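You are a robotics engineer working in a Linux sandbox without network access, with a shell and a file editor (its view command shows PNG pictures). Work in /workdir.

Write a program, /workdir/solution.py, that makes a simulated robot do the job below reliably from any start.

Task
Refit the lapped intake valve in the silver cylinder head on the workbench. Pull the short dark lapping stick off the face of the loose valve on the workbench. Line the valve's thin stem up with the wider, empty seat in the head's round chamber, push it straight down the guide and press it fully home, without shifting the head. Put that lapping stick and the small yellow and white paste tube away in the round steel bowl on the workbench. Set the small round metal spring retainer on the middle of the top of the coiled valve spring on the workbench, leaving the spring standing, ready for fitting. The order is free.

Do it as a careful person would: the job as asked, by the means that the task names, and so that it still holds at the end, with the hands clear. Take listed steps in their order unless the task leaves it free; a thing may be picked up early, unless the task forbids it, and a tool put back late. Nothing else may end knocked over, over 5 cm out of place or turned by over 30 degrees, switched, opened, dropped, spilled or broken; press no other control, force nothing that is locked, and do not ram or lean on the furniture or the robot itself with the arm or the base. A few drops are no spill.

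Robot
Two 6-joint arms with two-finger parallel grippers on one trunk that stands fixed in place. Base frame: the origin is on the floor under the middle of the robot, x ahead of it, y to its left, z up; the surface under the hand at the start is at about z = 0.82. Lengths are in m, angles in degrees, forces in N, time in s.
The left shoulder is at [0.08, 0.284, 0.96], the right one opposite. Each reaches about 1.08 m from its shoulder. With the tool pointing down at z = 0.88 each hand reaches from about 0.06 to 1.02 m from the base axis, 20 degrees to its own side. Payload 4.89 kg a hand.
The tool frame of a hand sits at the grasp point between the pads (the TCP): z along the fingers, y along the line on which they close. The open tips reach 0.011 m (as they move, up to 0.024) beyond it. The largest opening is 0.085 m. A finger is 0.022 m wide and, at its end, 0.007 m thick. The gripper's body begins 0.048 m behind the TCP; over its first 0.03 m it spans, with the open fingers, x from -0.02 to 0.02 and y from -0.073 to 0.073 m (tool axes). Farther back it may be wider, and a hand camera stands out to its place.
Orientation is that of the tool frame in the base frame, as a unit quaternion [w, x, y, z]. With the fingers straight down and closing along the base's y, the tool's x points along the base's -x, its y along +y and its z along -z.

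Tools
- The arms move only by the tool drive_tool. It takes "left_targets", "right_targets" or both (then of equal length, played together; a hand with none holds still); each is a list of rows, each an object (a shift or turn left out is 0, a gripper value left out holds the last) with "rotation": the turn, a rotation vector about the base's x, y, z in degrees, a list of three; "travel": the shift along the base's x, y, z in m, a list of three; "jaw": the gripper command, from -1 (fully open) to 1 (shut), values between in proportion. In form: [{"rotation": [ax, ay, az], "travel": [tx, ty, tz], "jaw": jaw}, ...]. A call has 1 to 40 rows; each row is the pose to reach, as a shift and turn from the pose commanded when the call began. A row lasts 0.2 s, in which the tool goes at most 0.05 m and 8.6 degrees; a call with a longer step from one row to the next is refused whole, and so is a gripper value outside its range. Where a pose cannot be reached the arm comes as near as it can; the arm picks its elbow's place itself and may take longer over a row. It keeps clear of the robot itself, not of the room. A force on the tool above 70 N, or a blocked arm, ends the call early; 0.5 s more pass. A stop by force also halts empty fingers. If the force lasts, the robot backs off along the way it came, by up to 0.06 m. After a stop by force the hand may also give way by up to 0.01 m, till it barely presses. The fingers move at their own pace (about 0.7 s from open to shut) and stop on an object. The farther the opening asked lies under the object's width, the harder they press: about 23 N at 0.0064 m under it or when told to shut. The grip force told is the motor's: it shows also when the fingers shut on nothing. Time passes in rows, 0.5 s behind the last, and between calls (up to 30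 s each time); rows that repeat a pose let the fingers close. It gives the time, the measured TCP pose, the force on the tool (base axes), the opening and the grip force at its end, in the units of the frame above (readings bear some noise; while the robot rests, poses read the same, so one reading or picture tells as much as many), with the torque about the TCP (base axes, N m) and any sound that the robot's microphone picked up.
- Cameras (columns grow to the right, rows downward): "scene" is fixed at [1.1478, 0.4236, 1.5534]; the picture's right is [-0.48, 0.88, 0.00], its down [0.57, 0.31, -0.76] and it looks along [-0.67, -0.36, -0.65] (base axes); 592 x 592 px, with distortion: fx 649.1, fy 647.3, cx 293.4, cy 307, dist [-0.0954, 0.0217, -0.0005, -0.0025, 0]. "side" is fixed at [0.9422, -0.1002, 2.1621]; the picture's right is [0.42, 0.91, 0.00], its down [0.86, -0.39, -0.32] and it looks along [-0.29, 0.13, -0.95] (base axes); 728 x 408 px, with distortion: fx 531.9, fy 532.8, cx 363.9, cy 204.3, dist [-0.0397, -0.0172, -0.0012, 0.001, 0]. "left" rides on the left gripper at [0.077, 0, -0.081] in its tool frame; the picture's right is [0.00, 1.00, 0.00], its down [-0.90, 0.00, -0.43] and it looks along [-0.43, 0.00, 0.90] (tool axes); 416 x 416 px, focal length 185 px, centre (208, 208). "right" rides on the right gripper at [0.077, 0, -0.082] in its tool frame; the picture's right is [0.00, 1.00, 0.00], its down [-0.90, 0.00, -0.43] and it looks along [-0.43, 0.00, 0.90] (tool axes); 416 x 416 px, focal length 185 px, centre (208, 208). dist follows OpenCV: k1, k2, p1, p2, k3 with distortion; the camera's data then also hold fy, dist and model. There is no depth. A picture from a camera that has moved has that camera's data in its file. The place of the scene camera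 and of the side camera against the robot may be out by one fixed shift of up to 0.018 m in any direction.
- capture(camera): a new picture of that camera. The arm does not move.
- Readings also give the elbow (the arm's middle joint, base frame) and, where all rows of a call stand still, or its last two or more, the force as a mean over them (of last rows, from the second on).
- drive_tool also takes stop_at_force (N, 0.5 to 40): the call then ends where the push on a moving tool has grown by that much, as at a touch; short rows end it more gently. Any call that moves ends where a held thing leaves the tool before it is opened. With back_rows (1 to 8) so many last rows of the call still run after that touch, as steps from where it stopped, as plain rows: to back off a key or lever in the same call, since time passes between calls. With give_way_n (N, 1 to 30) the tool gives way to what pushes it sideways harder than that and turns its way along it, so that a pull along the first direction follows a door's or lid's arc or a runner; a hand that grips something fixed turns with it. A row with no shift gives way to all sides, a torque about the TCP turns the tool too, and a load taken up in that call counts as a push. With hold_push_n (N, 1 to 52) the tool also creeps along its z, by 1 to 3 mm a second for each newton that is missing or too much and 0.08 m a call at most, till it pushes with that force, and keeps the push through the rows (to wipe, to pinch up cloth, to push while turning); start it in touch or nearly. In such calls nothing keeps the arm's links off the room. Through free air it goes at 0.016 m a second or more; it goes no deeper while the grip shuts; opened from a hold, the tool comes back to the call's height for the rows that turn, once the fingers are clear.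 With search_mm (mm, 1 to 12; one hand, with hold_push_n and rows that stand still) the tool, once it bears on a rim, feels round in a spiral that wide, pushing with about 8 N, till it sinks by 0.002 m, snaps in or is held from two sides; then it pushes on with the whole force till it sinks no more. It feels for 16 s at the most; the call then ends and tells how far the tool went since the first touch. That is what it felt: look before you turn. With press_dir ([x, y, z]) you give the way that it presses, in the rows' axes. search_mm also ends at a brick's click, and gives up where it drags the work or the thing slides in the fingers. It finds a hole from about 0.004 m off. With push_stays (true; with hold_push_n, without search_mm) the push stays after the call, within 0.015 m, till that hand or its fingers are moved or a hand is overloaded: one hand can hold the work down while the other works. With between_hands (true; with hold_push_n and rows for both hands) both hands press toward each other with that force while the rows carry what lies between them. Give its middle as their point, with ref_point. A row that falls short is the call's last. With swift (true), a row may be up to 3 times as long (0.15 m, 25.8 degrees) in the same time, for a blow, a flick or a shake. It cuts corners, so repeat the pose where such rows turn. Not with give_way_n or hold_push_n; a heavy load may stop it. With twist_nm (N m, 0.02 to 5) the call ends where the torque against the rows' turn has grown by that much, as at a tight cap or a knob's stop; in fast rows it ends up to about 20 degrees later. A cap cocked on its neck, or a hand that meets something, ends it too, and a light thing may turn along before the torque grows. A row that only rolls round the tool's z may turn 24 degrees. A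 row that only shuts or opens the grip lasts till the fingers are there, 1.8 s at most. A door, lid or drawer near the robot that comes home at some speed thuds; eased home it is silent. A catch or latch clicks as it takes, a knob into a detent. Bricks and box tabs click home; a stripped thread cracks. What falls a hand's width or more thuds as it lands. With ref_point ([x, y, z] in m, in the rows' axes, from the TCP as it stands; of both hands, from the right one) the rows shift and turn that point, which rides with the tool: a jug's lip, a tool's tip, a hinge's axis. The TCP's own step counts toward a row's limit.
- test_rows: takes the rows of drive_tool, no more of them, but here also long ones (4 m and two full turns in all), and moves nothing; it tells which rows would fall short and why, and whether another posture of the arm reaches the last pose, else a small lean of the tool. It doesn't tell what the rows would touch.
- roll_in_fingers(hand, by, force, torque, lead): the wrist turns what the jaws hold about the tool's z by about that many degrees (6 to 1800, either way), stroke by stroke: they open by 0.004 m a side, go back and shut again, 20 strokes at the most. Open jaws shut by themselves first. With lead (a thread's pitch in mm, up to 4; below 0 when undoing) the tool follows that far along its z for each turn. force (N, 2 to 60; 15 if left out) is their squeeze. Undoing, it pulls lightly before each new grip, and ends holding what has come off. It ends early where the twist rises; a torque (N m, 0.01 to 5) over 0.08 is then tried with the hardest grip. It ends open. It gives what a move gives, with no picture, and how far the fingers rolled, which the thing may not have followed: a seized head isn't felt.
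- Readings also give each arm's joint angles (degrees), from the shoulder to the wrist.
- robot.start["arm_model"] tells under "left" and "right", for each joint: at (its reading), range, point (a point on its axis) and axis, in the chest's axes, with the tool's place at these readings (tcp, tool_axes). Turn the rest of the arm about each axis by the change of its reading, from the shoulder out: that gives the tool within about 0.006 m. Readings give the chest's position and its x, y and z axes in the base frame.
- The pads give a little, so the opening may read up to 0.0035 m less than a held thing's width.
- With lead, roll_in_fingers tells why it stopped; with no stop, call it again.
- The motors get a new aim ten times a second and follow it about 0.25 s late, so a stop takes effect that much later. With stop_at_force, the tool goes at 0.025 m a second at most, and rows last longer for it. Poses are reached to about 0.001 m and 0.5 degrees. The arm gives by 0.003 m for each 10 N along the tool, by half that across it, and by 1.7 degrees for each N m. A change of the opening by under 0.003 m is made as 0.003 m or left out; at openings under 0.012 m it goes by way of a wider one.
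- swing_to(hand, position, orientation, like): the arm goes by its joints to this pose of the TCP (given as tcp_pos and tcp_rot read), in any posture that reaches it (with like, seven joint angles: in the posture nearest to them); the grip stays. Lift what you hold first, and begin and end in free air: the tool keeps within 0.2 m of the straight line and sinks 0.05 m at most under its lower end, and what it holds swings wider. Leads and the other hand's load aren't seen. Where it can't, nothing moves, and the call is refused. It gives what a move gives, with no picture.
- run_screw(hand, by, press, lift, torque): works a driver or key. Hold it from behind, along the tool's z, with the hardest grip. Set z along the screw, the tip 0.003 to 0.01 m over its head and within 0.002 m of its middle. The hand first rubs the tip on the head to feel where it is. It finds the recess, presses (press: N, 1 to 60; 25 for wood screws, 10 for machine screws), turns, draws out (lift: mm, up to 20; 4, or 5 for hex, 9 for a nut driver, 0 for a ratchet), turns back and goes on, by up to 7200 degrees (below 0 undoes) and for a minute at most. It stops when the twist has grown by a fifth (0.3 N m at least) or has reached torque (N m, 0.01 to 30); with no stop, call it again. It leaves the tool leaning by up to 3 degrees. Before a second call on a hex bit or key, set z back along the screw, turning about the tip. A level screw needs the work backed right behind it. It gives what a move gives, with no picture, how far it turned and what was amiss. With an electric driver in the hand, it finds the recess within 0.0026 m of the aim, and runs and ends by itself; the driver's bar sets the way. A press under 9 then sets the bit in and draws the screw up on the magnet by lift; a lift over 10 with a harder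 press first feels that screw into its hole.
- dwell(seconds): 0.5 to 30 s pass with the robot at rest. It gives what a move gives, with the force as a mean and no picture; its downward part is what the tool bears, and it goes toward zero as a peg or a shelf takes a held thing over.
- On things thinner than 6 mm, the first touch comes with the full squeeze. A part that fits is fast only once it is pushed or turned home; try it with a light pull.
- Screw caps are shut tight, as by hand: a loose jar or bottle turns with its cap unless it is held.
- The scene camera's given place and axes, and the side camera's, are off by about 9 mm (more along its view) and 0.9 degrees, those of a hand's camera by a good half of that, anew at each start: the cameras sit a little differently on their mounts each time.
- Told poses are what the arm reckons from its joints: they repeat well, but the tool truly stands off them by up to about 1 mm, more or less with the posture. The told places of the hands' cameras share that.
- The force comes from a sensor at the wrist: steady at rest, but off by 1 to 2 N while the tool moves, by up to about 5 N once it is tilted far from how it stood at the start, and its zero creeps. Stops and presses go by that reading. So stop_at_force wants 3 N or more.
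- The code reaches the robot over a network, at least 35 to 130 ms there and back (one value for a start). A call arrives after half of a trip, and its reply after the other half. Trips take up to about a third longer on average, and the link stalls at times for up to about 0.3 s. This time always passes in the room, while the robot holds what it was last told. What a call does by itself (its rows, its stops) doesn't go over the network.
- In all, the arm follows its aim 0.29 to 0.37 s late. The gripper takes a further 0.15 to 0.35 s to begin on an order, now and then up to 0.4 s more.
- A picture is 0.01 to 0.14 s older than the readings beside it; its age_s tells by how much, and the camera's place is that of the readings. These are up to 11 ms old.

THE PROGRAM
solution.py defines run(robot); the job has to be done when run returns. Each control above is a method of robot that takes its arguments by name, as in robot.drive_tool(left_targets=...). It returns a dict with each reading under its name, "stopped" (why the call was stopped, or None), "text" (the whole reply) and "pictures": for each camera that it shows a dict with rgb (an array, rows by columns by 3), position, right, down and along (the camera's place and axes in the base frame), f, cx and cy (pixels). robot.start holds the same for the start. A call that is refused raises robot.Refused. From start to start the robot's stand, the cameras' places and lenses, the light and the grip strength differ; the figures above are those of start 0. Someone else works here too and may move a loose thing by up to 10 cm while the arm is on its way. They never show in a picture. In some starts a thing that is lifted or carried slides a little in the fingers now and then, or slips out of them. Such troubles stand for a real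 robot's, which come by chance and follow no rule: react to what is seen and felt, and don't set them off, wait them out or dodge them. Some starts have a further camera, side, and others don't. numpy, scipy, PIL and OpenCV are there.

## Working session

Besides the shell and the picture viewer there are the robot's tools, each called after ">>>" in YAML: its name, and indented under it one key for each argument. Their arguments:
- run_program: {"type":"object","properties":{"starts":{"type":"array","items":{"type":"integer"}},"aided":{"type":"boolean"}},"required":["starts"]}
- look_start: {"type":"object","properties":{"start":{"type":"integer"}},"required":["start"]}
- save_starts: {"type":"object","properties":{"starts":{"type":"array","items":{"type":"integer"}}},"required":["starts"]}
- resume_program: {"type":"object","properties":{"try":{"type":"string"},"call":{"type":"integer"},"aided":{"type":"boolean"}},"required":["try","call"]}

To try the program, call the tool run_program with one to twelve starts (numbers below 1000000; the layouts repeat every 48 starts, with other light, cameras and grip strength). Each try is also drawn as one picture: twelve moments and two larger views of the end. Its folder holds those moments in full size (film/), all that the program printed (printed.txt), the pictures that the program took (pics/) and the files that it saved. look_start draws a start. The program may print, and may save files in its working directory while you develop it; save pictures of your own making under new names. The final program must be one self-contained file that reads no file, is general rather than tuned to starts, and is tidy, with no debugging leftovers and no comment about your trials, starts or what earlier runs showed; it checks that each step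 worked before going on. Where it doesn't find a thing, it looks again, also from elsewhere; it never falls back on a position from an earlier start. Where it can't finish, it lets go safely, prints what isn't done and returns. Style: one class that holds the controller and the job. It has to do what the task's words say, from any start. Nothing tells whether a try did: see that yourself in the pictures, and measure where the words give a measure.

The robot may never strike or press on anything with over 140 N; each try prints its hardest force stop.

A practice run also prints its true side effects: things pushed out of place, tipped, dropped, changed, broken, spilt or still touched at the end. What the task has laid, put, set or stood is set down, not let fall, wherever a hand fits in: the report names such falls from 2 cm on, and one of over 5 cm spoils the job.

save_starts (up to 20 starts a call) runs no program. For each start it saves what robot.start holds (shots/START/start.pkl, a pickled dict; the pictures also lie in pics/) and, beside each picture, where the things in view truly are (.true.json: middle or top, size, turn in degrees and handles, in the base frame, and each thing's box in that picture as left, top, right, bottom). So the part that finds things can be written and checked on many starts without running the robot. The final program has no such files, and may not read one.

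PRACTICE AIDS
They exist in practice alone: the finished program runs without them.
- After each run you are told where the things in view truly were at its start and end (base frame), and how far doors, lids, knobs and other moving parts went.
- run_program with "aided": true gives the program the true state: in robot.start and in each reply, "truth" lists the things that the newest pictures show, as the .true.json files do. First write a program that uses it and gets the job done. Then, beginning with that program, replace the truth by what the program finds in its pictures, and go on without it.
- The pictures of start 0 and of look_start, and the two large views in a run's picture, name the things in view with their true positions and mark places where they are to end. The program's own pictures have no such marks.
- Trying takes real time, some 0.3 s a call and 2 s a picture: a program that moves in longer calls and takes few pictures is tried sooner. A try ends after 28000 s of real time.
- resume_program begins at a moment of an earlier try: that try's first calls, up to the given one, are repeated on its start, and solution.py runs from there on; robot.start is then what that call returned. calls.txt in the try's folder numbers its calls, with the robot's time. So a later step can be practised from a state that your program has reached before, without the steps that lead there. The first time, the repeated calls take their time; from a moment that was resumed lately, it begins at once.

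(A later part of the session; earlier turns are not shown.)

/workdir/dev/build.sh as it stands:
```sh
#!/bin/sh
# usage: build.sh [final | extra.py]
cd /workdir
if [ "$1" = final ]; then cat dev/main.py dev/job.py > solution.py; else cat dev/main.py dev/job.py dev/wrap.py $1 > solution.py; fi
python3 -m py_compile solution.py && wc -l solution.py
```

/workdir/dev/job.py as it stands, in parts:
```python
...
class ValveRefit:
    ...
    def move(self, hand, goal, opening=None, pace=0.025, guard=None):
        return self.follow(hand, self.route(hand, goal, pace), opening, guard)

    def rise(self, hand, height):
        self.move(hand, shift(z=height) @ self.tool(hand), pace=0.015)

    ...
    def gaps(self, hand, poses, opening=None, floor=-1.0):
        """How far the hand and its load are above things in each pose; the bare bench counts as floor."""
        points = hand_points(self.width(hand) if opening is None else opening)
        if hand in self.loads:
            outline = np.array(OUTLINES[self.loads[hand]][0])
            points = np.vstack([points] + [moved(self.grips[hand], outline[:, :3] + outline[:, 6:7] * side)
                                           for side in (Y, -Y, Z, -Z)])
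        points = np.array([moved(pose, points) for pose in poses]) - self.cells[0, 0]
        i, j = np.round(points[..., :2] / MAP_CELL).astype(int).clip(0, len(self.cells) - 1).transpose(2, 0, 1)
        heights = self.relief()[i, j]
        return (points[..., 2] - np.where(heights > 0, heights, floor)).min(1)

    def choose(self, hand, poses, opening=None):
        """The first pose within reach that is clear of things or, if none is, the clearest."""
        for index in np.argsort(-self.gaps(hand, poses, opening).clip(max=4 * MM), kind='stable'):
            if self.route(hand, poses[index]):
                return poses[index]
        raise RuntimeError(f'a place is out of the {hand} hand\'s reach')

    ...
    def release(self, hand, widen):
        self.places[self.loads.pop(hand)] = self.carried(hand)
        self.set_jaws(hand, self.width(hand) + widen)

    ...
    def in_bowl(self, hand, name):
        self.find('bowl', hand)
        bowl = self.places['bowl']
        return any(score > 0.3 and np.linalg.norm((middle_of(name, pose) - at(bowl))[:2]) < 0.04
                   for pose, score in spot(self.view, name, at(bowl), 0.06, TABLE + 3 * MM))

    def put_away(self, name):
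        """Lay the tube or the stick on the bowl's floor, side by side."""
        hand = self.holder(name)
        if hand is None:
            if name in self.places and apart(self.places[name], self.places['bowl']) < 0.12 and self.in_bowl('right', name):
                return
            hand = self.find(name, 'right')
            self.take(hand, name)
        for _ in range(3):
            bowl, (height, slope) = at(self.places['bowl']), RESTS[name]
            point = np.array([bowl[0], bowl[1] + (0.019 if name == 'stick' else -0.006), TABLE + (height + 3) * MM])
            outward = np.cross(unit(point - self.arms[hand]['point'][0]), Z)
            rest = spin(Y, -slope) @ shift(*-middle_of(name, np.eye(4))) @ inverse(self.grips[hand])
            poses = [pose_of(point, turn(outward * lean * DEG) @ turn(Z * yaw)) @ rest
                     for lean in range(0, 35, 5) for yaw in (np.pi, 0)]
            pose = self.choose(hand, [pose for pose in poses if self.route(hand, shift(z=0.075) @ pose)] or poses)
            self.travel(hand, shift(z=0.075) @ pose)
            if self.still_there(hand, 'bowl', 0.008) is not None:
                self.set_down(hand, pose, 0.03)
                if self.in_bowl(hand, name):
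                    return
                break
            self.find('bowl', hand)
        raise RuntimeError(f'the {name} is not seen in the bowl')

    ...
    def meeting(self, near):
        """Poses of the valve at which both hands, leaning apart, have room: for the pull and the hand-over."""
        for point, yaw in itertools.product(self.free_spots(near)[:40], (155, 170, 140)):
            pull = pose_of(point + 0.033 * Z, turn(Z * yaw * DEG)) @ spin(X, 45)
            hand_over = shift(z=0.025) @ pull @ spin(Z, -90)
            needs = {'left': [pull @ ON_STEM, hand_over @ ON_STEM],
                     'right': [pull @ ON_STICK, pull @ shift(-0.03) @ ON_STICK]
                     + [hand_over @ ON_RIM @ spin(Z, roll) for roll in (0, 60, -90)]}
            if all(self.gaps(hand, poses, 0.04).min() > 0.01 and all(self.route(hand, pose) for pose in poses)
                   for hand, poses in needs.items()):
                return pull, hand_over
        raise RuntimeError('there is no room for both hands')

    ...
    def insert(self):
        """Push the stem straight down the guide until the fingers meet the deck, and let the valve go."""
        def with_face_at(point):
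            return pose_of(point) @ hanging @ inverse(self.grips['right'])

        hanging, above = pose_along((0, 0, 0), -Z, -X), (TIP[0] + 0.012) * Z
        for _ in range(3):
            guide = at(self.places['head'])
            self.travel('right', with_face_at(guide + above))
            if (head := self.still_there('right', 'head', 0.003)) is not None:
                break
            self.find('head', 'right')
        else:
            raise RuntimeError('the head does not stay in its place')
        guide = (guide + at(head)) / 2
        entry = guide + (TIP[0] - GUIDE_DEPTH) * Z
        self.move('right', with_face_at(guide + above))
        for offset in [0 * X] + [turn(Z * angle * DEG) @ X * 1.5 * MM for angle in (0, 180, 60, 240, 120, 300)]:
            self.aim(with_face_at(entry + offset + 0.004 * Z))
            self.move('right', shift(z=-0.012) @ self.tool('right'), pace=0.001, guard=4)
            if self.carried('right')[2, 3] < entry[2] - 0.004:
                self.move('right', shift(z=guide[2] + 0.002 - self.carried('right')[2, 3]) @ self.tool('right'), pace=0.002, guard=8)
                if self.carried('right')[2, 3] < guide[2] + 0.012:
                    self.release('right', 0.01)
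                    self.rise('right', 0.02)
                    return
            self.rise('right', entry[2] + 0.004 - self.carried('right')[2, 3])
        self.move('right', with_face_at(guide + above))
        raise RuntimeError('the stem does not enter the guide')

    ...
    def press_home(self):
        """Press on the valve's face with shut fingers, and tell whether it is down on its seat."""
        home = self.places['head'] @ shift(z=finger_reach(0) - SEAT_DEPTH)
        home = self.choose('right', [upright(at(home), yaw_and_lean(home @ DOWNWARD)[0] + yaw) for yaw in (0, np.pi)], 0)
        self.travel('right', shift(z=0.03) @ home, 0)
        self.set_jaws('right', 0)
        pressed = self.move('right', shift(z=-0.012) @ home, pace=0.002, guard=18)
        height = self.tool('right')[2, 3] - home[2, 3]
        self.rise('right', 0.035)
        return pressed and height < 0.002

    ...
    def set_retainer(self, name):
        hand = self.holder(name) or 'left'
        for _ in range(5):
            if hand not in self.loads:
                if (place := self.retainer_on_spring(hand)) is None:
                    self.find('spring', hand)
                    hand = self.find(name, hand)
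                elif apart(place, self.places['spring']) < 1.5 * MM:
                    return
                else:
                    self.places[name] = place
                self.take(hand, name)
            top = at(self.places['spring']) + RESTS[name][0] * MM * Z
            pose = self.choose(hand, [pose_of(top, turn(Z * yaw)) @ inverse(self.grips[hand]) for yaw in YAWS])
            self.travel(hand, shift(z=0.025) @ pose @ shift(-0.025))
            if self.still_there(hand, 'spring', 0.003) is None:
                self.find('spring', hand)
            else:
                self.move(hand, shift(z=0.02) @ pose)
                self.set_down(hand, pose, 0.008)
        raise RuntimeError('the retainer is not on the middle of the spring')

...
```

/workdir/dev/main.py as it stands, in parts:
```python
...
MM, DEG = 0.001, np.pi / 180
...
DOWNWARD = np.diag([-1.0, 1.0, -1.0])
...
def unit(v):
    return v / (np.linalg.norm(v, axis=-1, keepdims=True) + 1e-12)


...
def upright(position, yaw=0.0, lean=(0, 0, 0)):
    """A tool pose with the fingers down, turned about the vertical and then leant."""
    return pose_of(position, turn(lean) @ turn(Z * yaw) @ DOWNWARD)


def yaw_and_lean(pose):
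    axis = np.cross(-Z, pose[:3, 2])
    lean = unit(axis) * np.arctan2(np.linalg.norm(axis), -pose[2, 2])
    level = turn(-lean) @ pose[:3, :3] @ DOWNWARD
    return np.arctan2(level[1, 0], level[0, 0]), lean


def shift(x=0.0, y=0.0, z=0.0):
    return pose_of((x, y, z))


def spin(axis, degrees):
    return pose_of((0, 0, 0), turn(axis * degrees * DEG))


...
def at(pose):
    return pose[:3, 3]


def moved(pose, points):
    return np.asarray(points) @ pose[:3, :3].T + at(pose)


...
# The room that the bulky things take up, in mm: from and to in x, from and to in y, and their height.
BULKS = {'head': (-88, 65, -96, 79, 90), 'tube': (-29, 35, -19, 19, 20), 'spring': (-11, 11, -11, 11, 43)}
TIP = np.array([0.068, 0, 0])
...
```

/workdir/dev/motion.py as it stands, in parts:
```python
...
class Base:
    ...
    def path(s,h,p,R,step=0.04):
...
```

```bash
cd /workdir && cat > dev/ed.py <<'E'
def sub(path,*pairs):
    s=open(path).read()
    for a,b in zip(pairs[::2],pairs[1::2]):
        assert s.count(a)==1,(s.count(a),a)
        s=s.replace(a,b)
    open(path,'w').write(s)
E
python3 - <<'E'
import sys; sys.path.insert(0,'dev')
from ed import sub
sub('dev/job.py',
"outward = np.cross(unit(point - self.arms[hand]['point'][0]), Z)","outward = unit(np.cross(point - self.arms[hand]['point'][0], Z))",
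"""                if self.in_bowl(hand, name):
                    return
""","""                if self.in_bowl(hand, name):
                    del self.places[name]
                    return
""",
"for roll in (0, 60, -90)]}","for roll in (0, 60, -60, -90)]}",
"""                    self.release('right', 0.01)
""","""                    self.rise('right', 1.5 * MM)
                    self.release('right', 0.01)
""",
"[upright(at(home), yaw_and_lean(home @ DOWNWARD)[0] + yaw) for yaw in (0, np.pi)]","[home @ spin(Y, 180), home @ spin(X, 180)]",
"np.argsort(-self.gaps(hand, poses, opening).clip(max=4 * MM), kind='stable')","np.argsort(-self.gaps(hand, poses, opening).round(3).clip(max=4 * MM), kind='stable')",
"""            points = np.vstack([points] + [moved(self.grips[hand], outline[:, :3] + outline[:, 6:7] * side)
                                           for side in (Y, -Y, Z, -Z)])
""","""            rims = [outline[:, :3] + outline[:, 6:7] * np.cross(outline[:, 3:6], side) for side in (Y, -Y, Z, -Z)]
            points = np.vstack([points, moved(self.grips[hand], np.vstack(rims))])
""",
"shift(z=0.025) @ pose @ shift(-0.025)","shift(z=0.018) @ pose @ shift(-0.025)",
"self.move(hand, shift(z=0.02) @ pose)","self.move(hand, shift(z=0.016) @ pose, pace=0.015)",
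)
sub('dev/main.py',"(-11, 11, -11, 11, 43)","(-11, 11, -11, 11, 38)")
E
dev/build.sh
```

```text
1088 solution.py
```

>>> run_program:
  starts: [6,2,4,8]
  aided: true

```text
start 6: the program ran to its end; ended at 977 s after 538 calls; force stops 0; side effects: none; picture: runs/012_start6/film.png
truly, at the start (base frame, m): intake valve middle [0.585, 0.1, 0.835], turned -136.0 degrees; intake valve guide top [0.624, -0.058, 0.834], turned 15.0 degrees; lapping stick middle [0.648, 0.076, 0.829], turned -136.0 degrees; steel wash bowl middle [0.83, 0.06, 0.85], turned -90.0 degrees; valve paste tube middle [0.529, -0.22, 0.829], turned 10.0 degrees; spring retainer middle [0.43, 0.24, 0.823], turned -90.0 degrees; valve spring middle [0.55, 0.28, 0.838], turned -90.0 degrees; exhaust valve middle [0.63, -0.083, 0.867], turned 15.0 degrees; cylinder head middle [0.615, -0.069, 0.865], turned 15.0 degrees; tube cap middle [0.499, -0.22, 0.83], turned 10.0 degrees; steel valve tray middle [0.75, 0.26, 0.842], turned -84.0 degrees; cotton rag middle [0.578, 0.476, 0.821], its own corners [[0.47, 0.582, 0.822], [0.471, 0.367, 0.822], [0.689, 0.368, 0.821], [0.685, 0.588, 0.822]], 98% lying open; wire brush middle [0.658, -0.309, 0.828], turned -110.0 degrees; torch middle [0.88, 0.47, 0.842], turned -75.0 degrees
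truly, at the end (base frame, m): intake valve middle [0.624, -0.058, 0.867], turned -11.0 degrees; intake valve guide top [0.624, -0.058, 0.834], turned 15.0 degrees; lapping stick middle [0.831, 0.076, 0.832], turned -90.0 degrees; steel wash bowl middle [0.83, 0.06, 0.85], turned -90.0 degrees; valve paste tube middle [0.833, 0.049, 0.833], turned 11.0 degrees; spring retainer middle [0.549, 0.28, 0.859], turned -90.0 degrees; valve spring middle [0.55, 0.28, 0.838], turned -90.0 degrees; bottle cap middle [0.35, -0.7, 1.019], turned -90.0 degrees; labelled petrol bottle middle [0.35, -0.7, 0.921], turned -90.0 degrees; paint brush middle [0.55, -0.58, 0.827], turned -70.0 degrees; cotton rag middle [0.578, 0.476, 0.821], its own corners [[0.47, 0.582, 0.822], [0.471, 0.367, 0.822], [0.689, 0.368, 0.821], [0.685, 0.588, 0.822]], 98% lying open; wire brush middle [0.658, -0.309, 0.828], turned -110.0 degrees
truly, parts that move: left workbench drawer slides from 0 (shut) to 320 (open) mm: 0 at the start, 0 to 0 on the way, 0 at the end; right workbench drawer slides from 0 (shut) to 320 (open) mm: 0 at the start, 0 to 0 on the way, 0 at the end
t=214 Trouble: the tube is not seen in the bowl.
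t=329 Trouble: the tube was not found.
t=434 Trouble: the tube was not found.
t=524 Trouble: the tube was not found.
t=634 Trouble: the tube was not found.
t=747 Trouble: the tube was not found.
t=977 Not done: the paste tube is not in the bowl.

start 2: the program ran to its end; ended at 797 s after 441 calls; force stops 0; side effects: none; picture: runs/012_start2/film.png
truly, at the start (base frame, m): intake valve middle [0.585, 0.05, 0.835], turned -136.0 degrees; intake valve guide top [0.624, -0.108, 0.834], turned 15.0 degrees; lapping stick middle [0.648, 0.026, 0.829], turned -136.0 degrees; steel wash bowl middle [0.83, 0.01, 0.85], turned -90.0 degrees; valve paste tube middle [0.529, -0.27, 0.829], turned 10.0 degrees; spring retainer middle [0.43, 0.19, 0.823], turned -90.0 degrees; valve spring middle [0.55, 0.23, 0.838], turned -90.0 degrees; exhaust valve middle [0.63, -0.133, 0.867], turned 15.0 degrees; cylinder head middle [0.615, -0.119, 0.865], turned 15.0 degrees; tube cap middle [0.499, -0.27, 0.83], turned 10.0 degrees; steel valve tray middle [0.75, 0.21, 0.842], turned -84.0 degrees; cotton rag middle [0.578, 0.426, 0.821], its own corners [[0.47, 0.532, 0.822], [0.471, 0.317, 0.822], [0.689, 0.318, 0.821], [0.685, 0.538, 0.822]], 98% lying open; wire brush middle [0.658, -0.359, 0.828], turned -110.0 degrees
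truly, at the end (base frame, m): intake valve middle [0.624, -0.108, 0.867], turned -12.0 degrees; intake valve guide top [0.624, -0.108, 0.834], turned 15.0 degrees; lapping stick middle [0.831, 0.027, 0.832], turned 90.0 degrees; steel wash bowl middle [0.831, 0.008, 0.85], turned -91.0 degrees; valve paste tube middle [0.833, -0.006, 0.833], turned 10.0 degrees; spring retainer middle [0.55, 0.23, 0.859], turned -91.0 degrees; valve spring middle [0.55, 0.23, 0.838], turned -90.0 degrees; bottle cap middle [0.35, -0.75, 1.019], turned -90.0 degrees; labelled petrol bottle middle [0.35, -0.75, 0.921], turned -90.0 degrees; cotton rag middle [0.578, 0.426, 0.821], its own corners [[0.47, 0.532, 0.822], [0.471, 0.317, 0.822], [0.689, 0.318, 0.821], [0.685, 0.538, 0.822]], 98% lying open; paint brush middle [0.55, -0.63, 0.827], turned -70.0 degrees; wire brush middle [0.658, -0.359, 0.828], turned -110.0 degrees
truly, parts that move: left workbench drawer slides from 0 (shut) to 320 (open) mm: 0 at the start, 0 to 0 on the way, 0 at the end
t=213 Trouble: the tube is not seen in the bowl.
t=300 Trouble: a place is out of the right hand's reach.
t=300 Trouble: a place is out of the right hand's reach.
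t=375 Trouble: the tube was not found.
t=438 Trouble: a place is out of the right hand's reach.
t=438 Trouble: a place is out of the right hand's reach.
t=496 Trouble: a place is out of the right hand's reach.
t=496 Trouble: a place is out of the right hand's reach.
t=556 Trouble: a place is out of the right hand's reach.
t=556 Trouble: a place is out of the right hand's reach.
t=797 Not done: the paste tube is not in the bowl.

start 4: the program ran to its end; ended at 1086 s after 632 calls; force stops 0; side effects: none; picture: runs/012_start4/film.png
truly, at the start (base frame, m): intake valve middle [0.585, 0.0, 0.835], turned -136.0 degrees; lapping stick middle [0.648, -0.024, 0.829], turned -136.0 degrees; steel wash bowl middle [0.83, -0.04, 0.85], turned -90.0 degrees; valve paste tube middle [0.529, -0.32, 0.829], turned 10.0 degrees; spring retainer middle [0.43, 0.14, 0.823], turned -90.0 degrees; valve spring middle [0.55, 0.18, 0.838], turned -90.0 degrees; exhaust valve middle [0.63, -0.183, 0.867], turned 15.0 degrees; cylinder head middle [0.615, -0.169, 0.865], turned 15.0 degrees; tube cap middle [0.499, -0.32, 0.83], turned 10.0 degrees; wire brush middle [0.658, -0.409, 0.828], turned -110.0 degrees; steel valve tray middle [0.75, 0.16, 0.842], turned -84.0 degrees; cotton rag middle [0.578, 0.376, 0.821], its own corners [[0.47, 0.482, 0.822], [0.471, 0.267, 0.822], [0.689, 0.268, 0.821], [0.685, 0.488, 0.822]], 98% lying open
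truly, at the end (base frame, m): intake valve middle [0.624, -0.158, 0.867], turned -101.0 degrees; lapping stick middle [0.83, -0.022, 0.831], turned -90.0 degrees; steel wash bowl middle [0.83, -0.041, 0.85], turned -90.0 degrees; valve paste tube middle [0.837, -0.05, 0.833], turned 12.0 degrees; spring retainer middle [0.55, 0.18, 0.859], turned -90.0 degrees; valve spring middle [0.55, 0.18, 0.838], turned -90.0 degrees; bottle cap middle [0.35, -0.8, 1.019], turned -90.0 degrees; labelled petrol bottle middle [0.35, -0.8, 0.921], turned -90.0 degrees; cotton rag middle [0.578, 0.376, 0.821], its own corners [[0.47, 0.482, 0.822], [0.471, 0.267, 0.822], [0.689, 0.268, 0.821], [0.685, 0.488, 0.822]], 98% lying open; paint brush middle [0.55, -0.68, 0.827], turned -70.0 degrees; wire brush middle [0.658, -0.409, 0.828], turned -110.0 degrees
truly, parts that move: right workbench drawer slides from 0 (shut) to 320 (open) mm: 0 at the start, 0 to 0 on the way, 0 at the end; left workbench drawer slides from 0 (shut) to 320 (open) mm: 0 at the start, 0 to 0 on the way, 0 at the end
t=213 Trouble: the tube is not seen in the bowl.
t=288 Trouble: the tube was not found.
t=359 Trouble: the tube was not found.
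t=431 Trouble: the tube was not found.
t=520 Trouble: the tube was not found.
t=612 Trouble: the tube was not found.
t=743 Trouble: the valve slipped out of the right hand.
t=778 Trouble: the valve slipped out of the left hand.
t=948 Trouble: the stem does not enter the guide.
t=1086 Not done: the paste tube is not in the bowl.

start 8: the program ran to its end; ended at 768 s after 430 calls; force stops 0; side effects: none; picture: runs/012_start8/film.png
truly, at the start (base frame, m): intake valve middle [0.585, 0.05, 0.835], turned -136.0 degrees; intake valve guide top [0.624, -0.108, 0.834], turned 15.0 degrees; lapping stick middle [0.648, 0.026, 0.829], turned -136.0 degrees; steel wash bowl middle [0.83, 0.01, 0.85], turned -90.0 degrees; valve paste tube middle [0.529, -0.27, 0.829], turned 10.0 degrees; spring retainer middle [0.43, 0.19, 0.823], turned -90.0 degrees; valve spring middle [0.55, 0.23, 0.838], turned -90.0 degrees; exhaust valve middle [0.63, -0.133, 0.867], turned 15.0 degrees; cylinder head middle [0.615, -0.119, 0.865], turned 15.0 degrees; tube cap middle [0.499, -0.27, 0.83], turned 10.0 degrees; wire brush middle [0.658, -0.359, 0.828], turned -110.0 degrees; cotton rag middle [0.578, 0.426, 0.821], its own corners [[0.47, 0.532, 0.822], [0.471, 0.317, 0.822], [0.689, 0.318, 0.821], [0.685, 0.538, 0.822]], 98% lying open; steel valve tray middle [0.75, 0.21, 0.842], turned -84.0 degrees
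truly, at the end (base frame, m): intake valve middle [0.624, -0.108, 0.867], turned 60.0 degrees; lapping stick middle [0.83, 0.028, 0.831], turned 90.0 degrees; steel wash bowl middle [0.83, 0.01, 0.85], turned -90.0 degrees; valve paste tube middle [0.835, -0.004, 0.833], turned 14.0 degrees; spring retainer middle [0.55, 0.23, 0.859], turned -90.0 degrees; valve spring middle [0.55, 0.23, 0.838], turned -90.0 degrees; bottle cap middle [0.35, -0.75, 1.019], turned -90.0 degrees; labelled petrol bottle middle [0.35, -0.75, 0.921], turned -90.0 degrees; cotton rag middle [0.578, 0.426, 0.821], its own corners [[0.47, 0.532, 0.822], [0.471, 0.317, 0.822], [0.689, 0.318, 0.821], [0.685, 0.538, 0.822]], 98% lying open; paint brush middle [0.55, -0.63, 0.827], turned -70.0 degrees; wire brush middle [0.658, -0.359, 0.828], turned -110.0 degrees
t=188 Trouble: the tube slipped out of the right hand.
t=233 Trouble: the tube is not seen in the bowl.
t=298 Trouble: a place is out of the right hand's reach.
t=298 Trouble: a place is out of the right hand's reach.
t=356 Trouble: a place is out of the right hand's reach.
t=356 Trouble: a place is out of the right hand's reach.
t=414 Trouble: a place is out of the right hand's reach.
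t=414 Trouble: a place is out of the right hand's reach.
t=473 Trouble: a place is out of the right hand's reach.
t=473 Trouble: a place is out of the right hand's reach.
t=510 Trouble: the valve and stick slipped out of the left hand.
t=556 Trouble: the stick slipped out of the right hand.
t=768 Not done: the paste tube is not in the bowl.
```

```bash
cd /workdir && awk '/^put_away tube/{c++} c<2' runs/012_start6/log.txt | cut -c1-190 | grep -v "pic " | sed -n '1,200p'
```

```text
calibrate left
   #1 t=4 L [449.9 250.2 980.1] yaw 100 lean 0 e [-0.1  0.2  0.1] F [-0.2, -0.6, -0.6] w 85.3  calibrate<g
   #4 t=9 L [449.8 250.1 980.2] yaw -0 lean 0 e [-0.2  0.1  0.2] F [0.3, 0.1, 0.0] w 85.3  calibrate<g
   #7 t=14 L [450.  250.2 979.3] yaw -100 lean 0 e [ 0.   0.2 -0.7] F [-0.1, -0.4, -0.3] w 85.3  calibrate<g
   #10 t=18 L [520.4 219.5 980. ] yaw 0 lean 0 e [ 0.4 -0.5  0. ] F [0.1, -0.6, -0.5] w 85.3  calibrate<g
   mount [-3.4 -2.6  2.8] [-0.   0.3  0.4]
   #13 t=25 L [ 400.   499.4 1150. ] yaw 0 lean 0 e [ 0.  -0.6  0. ] F [-0.3, 0.1, -0.6] w 85.3  travel<park
calibrate right
   #14 t=28 R [ 449.8 -249.9  980.2] yaw 100 lean 0 e [-0.2  0.1  0.2] F [-0.4, 0.2, 0.5] w 85.3  calibrate<g
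   #17 t=33 R [ 449.8 -249.8  980.1] yaw -0 lean 0 e [-0.2  0.2  0.1] F [-0.1, 0.4, -0.7] w 85.3  calibrate<g
   #20 t=38 R [ 450.1 -250.3  979.7] yaw -100 lean 0 e [ 0.1 -0.3 -0.3] F [0.2, -0.4, -0.7] w 85.3  calibrate<g
   #23 t=43 R [ 520.2 -219.9  980. ] yaw -0 lean 0 e [0.2 0.1 0. ] F [-0.3, -0.1, -0.9] w 85.3  calibrate<g
   mount [ 2.9  0.5 -0.6] [-0.2  0.2  0. ]
   #26 t=49 R [ 400.2 -499.7 1149.5] yaw -0 lean 0 e [ 0.2  0.3 -0.5] F [0.3, 0.2, -0.6] w 85.3  travel<park
   #27 t=51 R [ 436.9 -330.6  990.5] yaw -0 lean 0 e [-0.1 -0.6  0.5] F [0.4, 0.2, 0.1] w 85.3  travel<look_down
   #30 t=54 R [ 627.2 -329.4  989.8] yaw 0 lean 0 e [ 0.2  0.6 -0.2] F [0.0, -0.3, -0.6] w 85.3  travel<look_down
   #33 t=58 R [436.8 -80.1 990.2] yaw -0 lean 0 e [-0.2 -0.1  0.2] F [0.5, -0.4, -0.6] w 85.3  travel<look_down
   #36 t=61 R [626.7 -79.7 990.4] yaw -0 lean 0 e [-0.3  0.3  0.4] F [0.2, -0.3, -0.8] w 85.3  travel<look_down
   #39 t=65 R [ 817.3 -330.1 1059.2] yaw -0 lean 0 e [ 0.3 -0.1 -0.8] F [0.1, 0.2, -0.9] w 85.3  travel<look_down
   #42 t=69 R [ 816.2  -79.6 1060.2] yaw -0 lean 0 e [-0.8  0.4  0.2] F [0.7, 0.0, -0.7] w 85.3  travel<look_down
   #45 t=74 R [ 400.4 -499.4 1149.1] yaw 0 lean 0 e [ 0.4  0.6 -0.9] F [0.1, 0.0, -0.1] w 85.3  travel<park
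   #46 t=77 L [437.2  80.2 990.3] yaw -0 lean 0 e [0.2 0.2 0.3] F [-0.1, 0.1, -0.8] w 85.3  travel<look_down
   #49 t=80 L [627.1  80.1 990.2] yaw -0 lean 0 e [0.1 0.1 0.2] F [-0.2, 0.0, -0.7] w 85.3  travel<look_down
   #52 t=83 L [ 817.2   79.9 1059.6] yaw -0 lean 0 e [ 0.2 -0.1 -0.4] F [-0.1, -0.2, -0.1] w 85.3  travel<look_down
   #55 t=88 L [437.4 329.3 990.1] yaw -0 lean 0 e [ 0.4 -0.7  0.1] F [-0.3, -0.6, -0.8] w 85.3  travel<look_down
   #58 t=91 L [626.6 329.9 989.6] yaw 0 lean 0 e [-0.4 -0.1 -0.4] F [-0.3, -0.1, 0.4] w 85.3  travel<look_down
   #61 t=94 L [ 816.8  329.9 1060.5] yaw 0 lean 0 e [-0.2 -0.1  0.5] F [0.0, -0.4, -0.1] w 85.3  travel<look_down
find head right
      spot head 9 
      spot head 10 
      spot head 11 
      spot head 12 0.91 [622.8 -58.  910. ] yaw 15 | 0.41 [614.3 -71.7 910. ] yaw 103
      spot head 13 
      spot head 14 0.28 [ 861.6 -245.5  910. ] yaw -0
      spot head 15 
      spot head 16 0.96 [622.6 -57.3 910. ] yaw 15 | 0.43 [636.7 -65.6 910. ] yaw -73
      spot head 17 0.29 [673.8 -53.8 910. ] yaw 107 | 0.26 [761.   66.8 910. ] yaw -84
      spot head 18 
      spot head 19 
      spot head 20 0.32 [844.2 311.4 910. ] yaw 7
   #64 t=120 L [ 401.   499.5 1149.3] yaw -0 lean 0 e [ 1.  -0.5 -0.7] F [0.2, -0.5, -0.7] w 85.3  travel<park
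   #65 t=124 R [ 699.5  -57.4 1009.9] yaw -0 lean 0 e [-0.1 -0.1 -0.1] F [0.4, -0.3, 0.0] w 85.3  travel<look_down
      spot head 21 1.11 [623.  -57.9 910. ] yaw 15 | 0.39 [636.8 -66.2 910. ] yaw -74
   found head [623.  -57.9 910. ] yaw 15
find bowl right
      spot bowl 9 
      spot bowl 10 
      spot bowl 11 
      spot bowl 12 
      spot bowl 13 
      spot bowl 14 0.99 [830.4  60.  880. ] yaw 0
      spot bowl 15 
      spot bowl 16 
      spot bowl 17 0.88 [829.1  60.2 880. ] yaw 0
      spot bowl 18 
      spot bowl 19 
      spot bowl 20 
   #68 t=137 R [830.3 -16.9 980.5] yaw -90 lean 0 e [-0.1  0.1  0.5] F [-0.1, -0.2, 0.0] w 85.3  travel<look_down
      spot bowl 22 0.73 [829.4  59.  880. ] yaw 0
   found bowl [829.4  59.  880. ] yaw 0
find spring left
      spot spring 9 0.48 [ 346.3 -437.9  856. ] yaw 0 | 0.40 [ 346.4 -408.8  856. ] yaw 0
      spot spring 10 0.38 [ 541.2 -229.3  856. ] yaw 0 | 0.37 [ 629.9 -355.1  856. ] yaw 0
      spot spring 11 0.35 [346.6  48.4 856. ] yaw 0
      spot spring 12 0.55 [673.  -61.5 856. ] yaw 0 | 0.50 [ 595.9 -141.5  856. ] yaw 0
      spot spring 13 0.46 [ 684.5 -289.3  856. ] yaw 0 | 0.40 [ 714.4 -222.7  856. ] yaw 0
      spot spring 14 0.46 [696.6 -82.4 856. ] yaw 0 | 0.44 [677.4  87.3 856. ] yaw 0
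      spot spring 15 0.44 [362.7  82.4 856. ] yaw 0 | 0.31 [417.2 216.8 856. ] yaw 0
      spot spring 16 0.50 [ 573.3 -120.5  856. ] yaw 0 | 0.43 [679.2 -68.  856. ] yaw 0
      spot spring 17 0.48 [695.5 164.7 856. ] yaw 0 | 0.48 [695.5 164.7 856. ] yaw 0
      spot spring 18 0.32 [345.9 164.  856. ] yaw 0 | 0.30 [483.6 160.2 856. ] yaw 0
      spot spring 19 0.88 [549.3 279.8 856. ] yaw 0 | 0.48 [556.1 295.4 856. ] yaw 0
      spot spring 20 0.50 [771.8 358.8 856. ] yaw 0 | 0.28 [815.2 200.5 856. ] yaw 0
   #71 t=151 R [ 400.1 -499.4 1149.5] yaw 0 lean 0 e [ 0.1  0.6 -0.5] F [0.4, -0.3, -1.1] w 85.3  travel<park
   #72 t=154 L [626.2 279.7 910.1] yaw 0 lean 0 e [-0.1 -0.1  0.1] F [0.8, -0.7, -0.4] w 85.3  travel<look_down
      spot spring 23 0.93 [549.4 280.2 856. ] yaw 0 | 0.38 [549.2 280.3 856. ] yaw 0
   found spring [549.4 280.2 856. ] yaw 0
put_away tube
find tube right
      spot tube 9 0.28 [ 489.3 -289.3  830. ] yaw 79 | 0.26 [ 488.8 -360.7  830. ] yaw -81
      spot tube 10 0.79 [ 529.9 -221.6  830. ] yaw 175 | 0.37 [ 548.7 -221.   830. ] yaw 4
      spot tube 11 
      spot tube 12 0.76 [ 529.6 -217.5  830. ] yaw -175 | 0.32 [ 548.3 -215.5  830. ] yaw -1
      spot tube 13 0.30 [ 654.  -155.5  830. ] yaw -77 | 0.30 [ 651.3 -496.1  830. ] yaw 137
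      spot tube 14 0.31 [863.3  79.1 830. ] yaw 110 | 0.25 [646.5  48.  830. ] yaw -111
      spot tube 15 
      spot tube 16 0.37 [660.8 -86.7 830. ] yaw -179 | 0.37 [646.6 -49.8 830. ] yaw -158
      spot tube 17 0.34 [684.7 126.8 830. ] yaw -100 | 0.34 [894.6 150.5 830. ] yaw 64
      spot tube 18 0.27 [479.7 489.7 830. ] yaw -101
      spot tube 19 0.30 [646.6 349.  830. ] yaw -79 | 0.26 [542.9 353.3 830. ] yaw 6
      spot tube 20 0.41 [903.1 426.9 830. ] yaw 106 | 0.31 [724.7 403.1 830. ] yaw 97
   #75 t=170 L [ 399.8  500.  1149.5] yaw -0 lean 0 e [-0.2  0.  -0.5] F [0.5, -0.5, -0.5] w 85.3  travel<park
   #76 t=173 R [ 603.4 -221.8  935. ] yaw -0 lean 0 e [-0.2 -0.5  0. ] F [0.2, -0.4, 0.3] w 85.3  travel<look_down
   #77 t=174 R [ 603.7 -221.8  930.4] yaw 0 lean 0 e [ 0.1 -0.5  0.4] F [-0.8, -0.2, 0.1] w 85.3  travel<look_down
      spot tube 24 0.94 [ 529.4 -220.2  830. ] yaw 180 | 0.35 [ 543.6 -232.4  830. ] yaw -81
   found tube [ 529.4 -220.2  830. ] yaw 180
take right tube
   #80 t=177 R [ 603.4 -222.1  949.7] yaw 0 lean 0 e [-0.2 -0.4 -0.1] F [-0.1, -0.2, -1.1] w 85.3  travel<take
   #81 t=178 R [ 523.5 -219.4  949.5] yaw -0 lean 0 e [ 0.1  0.8 -0.3] F [0.0, -0.2, -0.5] w 52.4  travel<take
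   #82 t=180 R [ 523.8 -220.5  886.4] yaw -0 lean 0 e [ 0.4 -0.3  0.4] F [-0.3, -0.4, -0.1] w 52.4  travel<take
      fit <genexpr> 0.60 d [ 5.1 -0.1  0. ] rot [0. 0. 0.]
   #85 t=185 R [ 523.2 -219.7  845.9] yaw -1 lean 0 e [-0.2  0.5 -0.1] F [-0.5, 0.8, 0.3] w 52.4  take<g
   #86 jaws right 0.0 -> 30.0 F [-0.4, 0.8, 0.3]
   #87 t=189 R [ 523.2 -219.7  920. ] yaw -1 lean 0 e [ 0.  0. -0.] F [0.2, -0.4, -0.8] w 30.0  travel<put_away
   #89 t=196 R [825.   51.7 923.6] yaw -0 lean 5 e [-0.2 -0.7 -0. ] F [0.1, -0.3, 0.0] w 30.0  travel<put_away
      MOVED valve paste tube [0.529, -0.22, 0.829] -> [0.832, 0.052, 0.907] -123.0 92
      fit <genexpr> 0.64 d [0.9 0.7 0. ] rot [0.  0.  0.2]
set_down right
   #92 t=202 R [825.2  53.  856.3] yaw -0 lean 5 e [-0.   0.6 -0.3] F [0.7, -0.3, 0.4] w 30.0  set_down<g
      TEXT ['stopped in row 11 (right hand): the force on the tool changed by as much as was asked; the commanded pose now ']
   #93 t=204 R [825.3  52.7 849.3] yaw -0 lean 5 e [0.1 0.3 6.7] F [-0.1, 0.2, 0.1] w 30.0 TOUCH set_down<g
   #94 t=205 R [825.4  52.5 850.7] yaw -0 lean 5 e [ 0.1 -0.2  0.9] F [-0.2, 0.1, 0.1] w 30.0  rise<set_down
   #95 jaws right 38.0 -> 38.8 F [0.1, 0.1, 0.0]
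   #96 t=208 R [825.4  52.6 880.5] yaw 0 lean 5 e [-0.1  0.  -0.2] F [0.2, 0.0, -0.4] w 38.8  rise<set_down
in_bowl right tube
find bowl right
   #97 t=209 R [825.5  52.7 932.8] yaw -0 lean 5 e [ 0.1  0.1 -0.2] F [0.1, 0.2, 0.4] w 38.8  travel<look_down
   #98 t=213 R [829.  -18.2 979.7] yaw -90 lean 0 e [-0.4 -0.2 -0.3] F [0.4, -0.1, -0.8] w 38.8  travel<look_down
      MOVED valve paste tube [0.832, 0.052, 0.907] -> [0.833, 0.055, 0.833] 11.0 87
      spot bowl 27 0.76 [829.5  59.1 880. ] yaw 0
   found bowl [829.5  59.1 880. ] yaw 0
      spot tube 27 0.32 [864.    9.9 833. ] yaw 124 | 0.29 [832.1  26.  833. ] yaw 3
   -> False
PRINT Trouble: the tube is not seen in the bowl.
clear_hands
   #101 t=219 R [ 400.1 -500.  1150.3] yaw -0 lean 0 e [0.1 0.  0.3] F [0.6, 0.2, -0.8] w 38.8  travel<park
```

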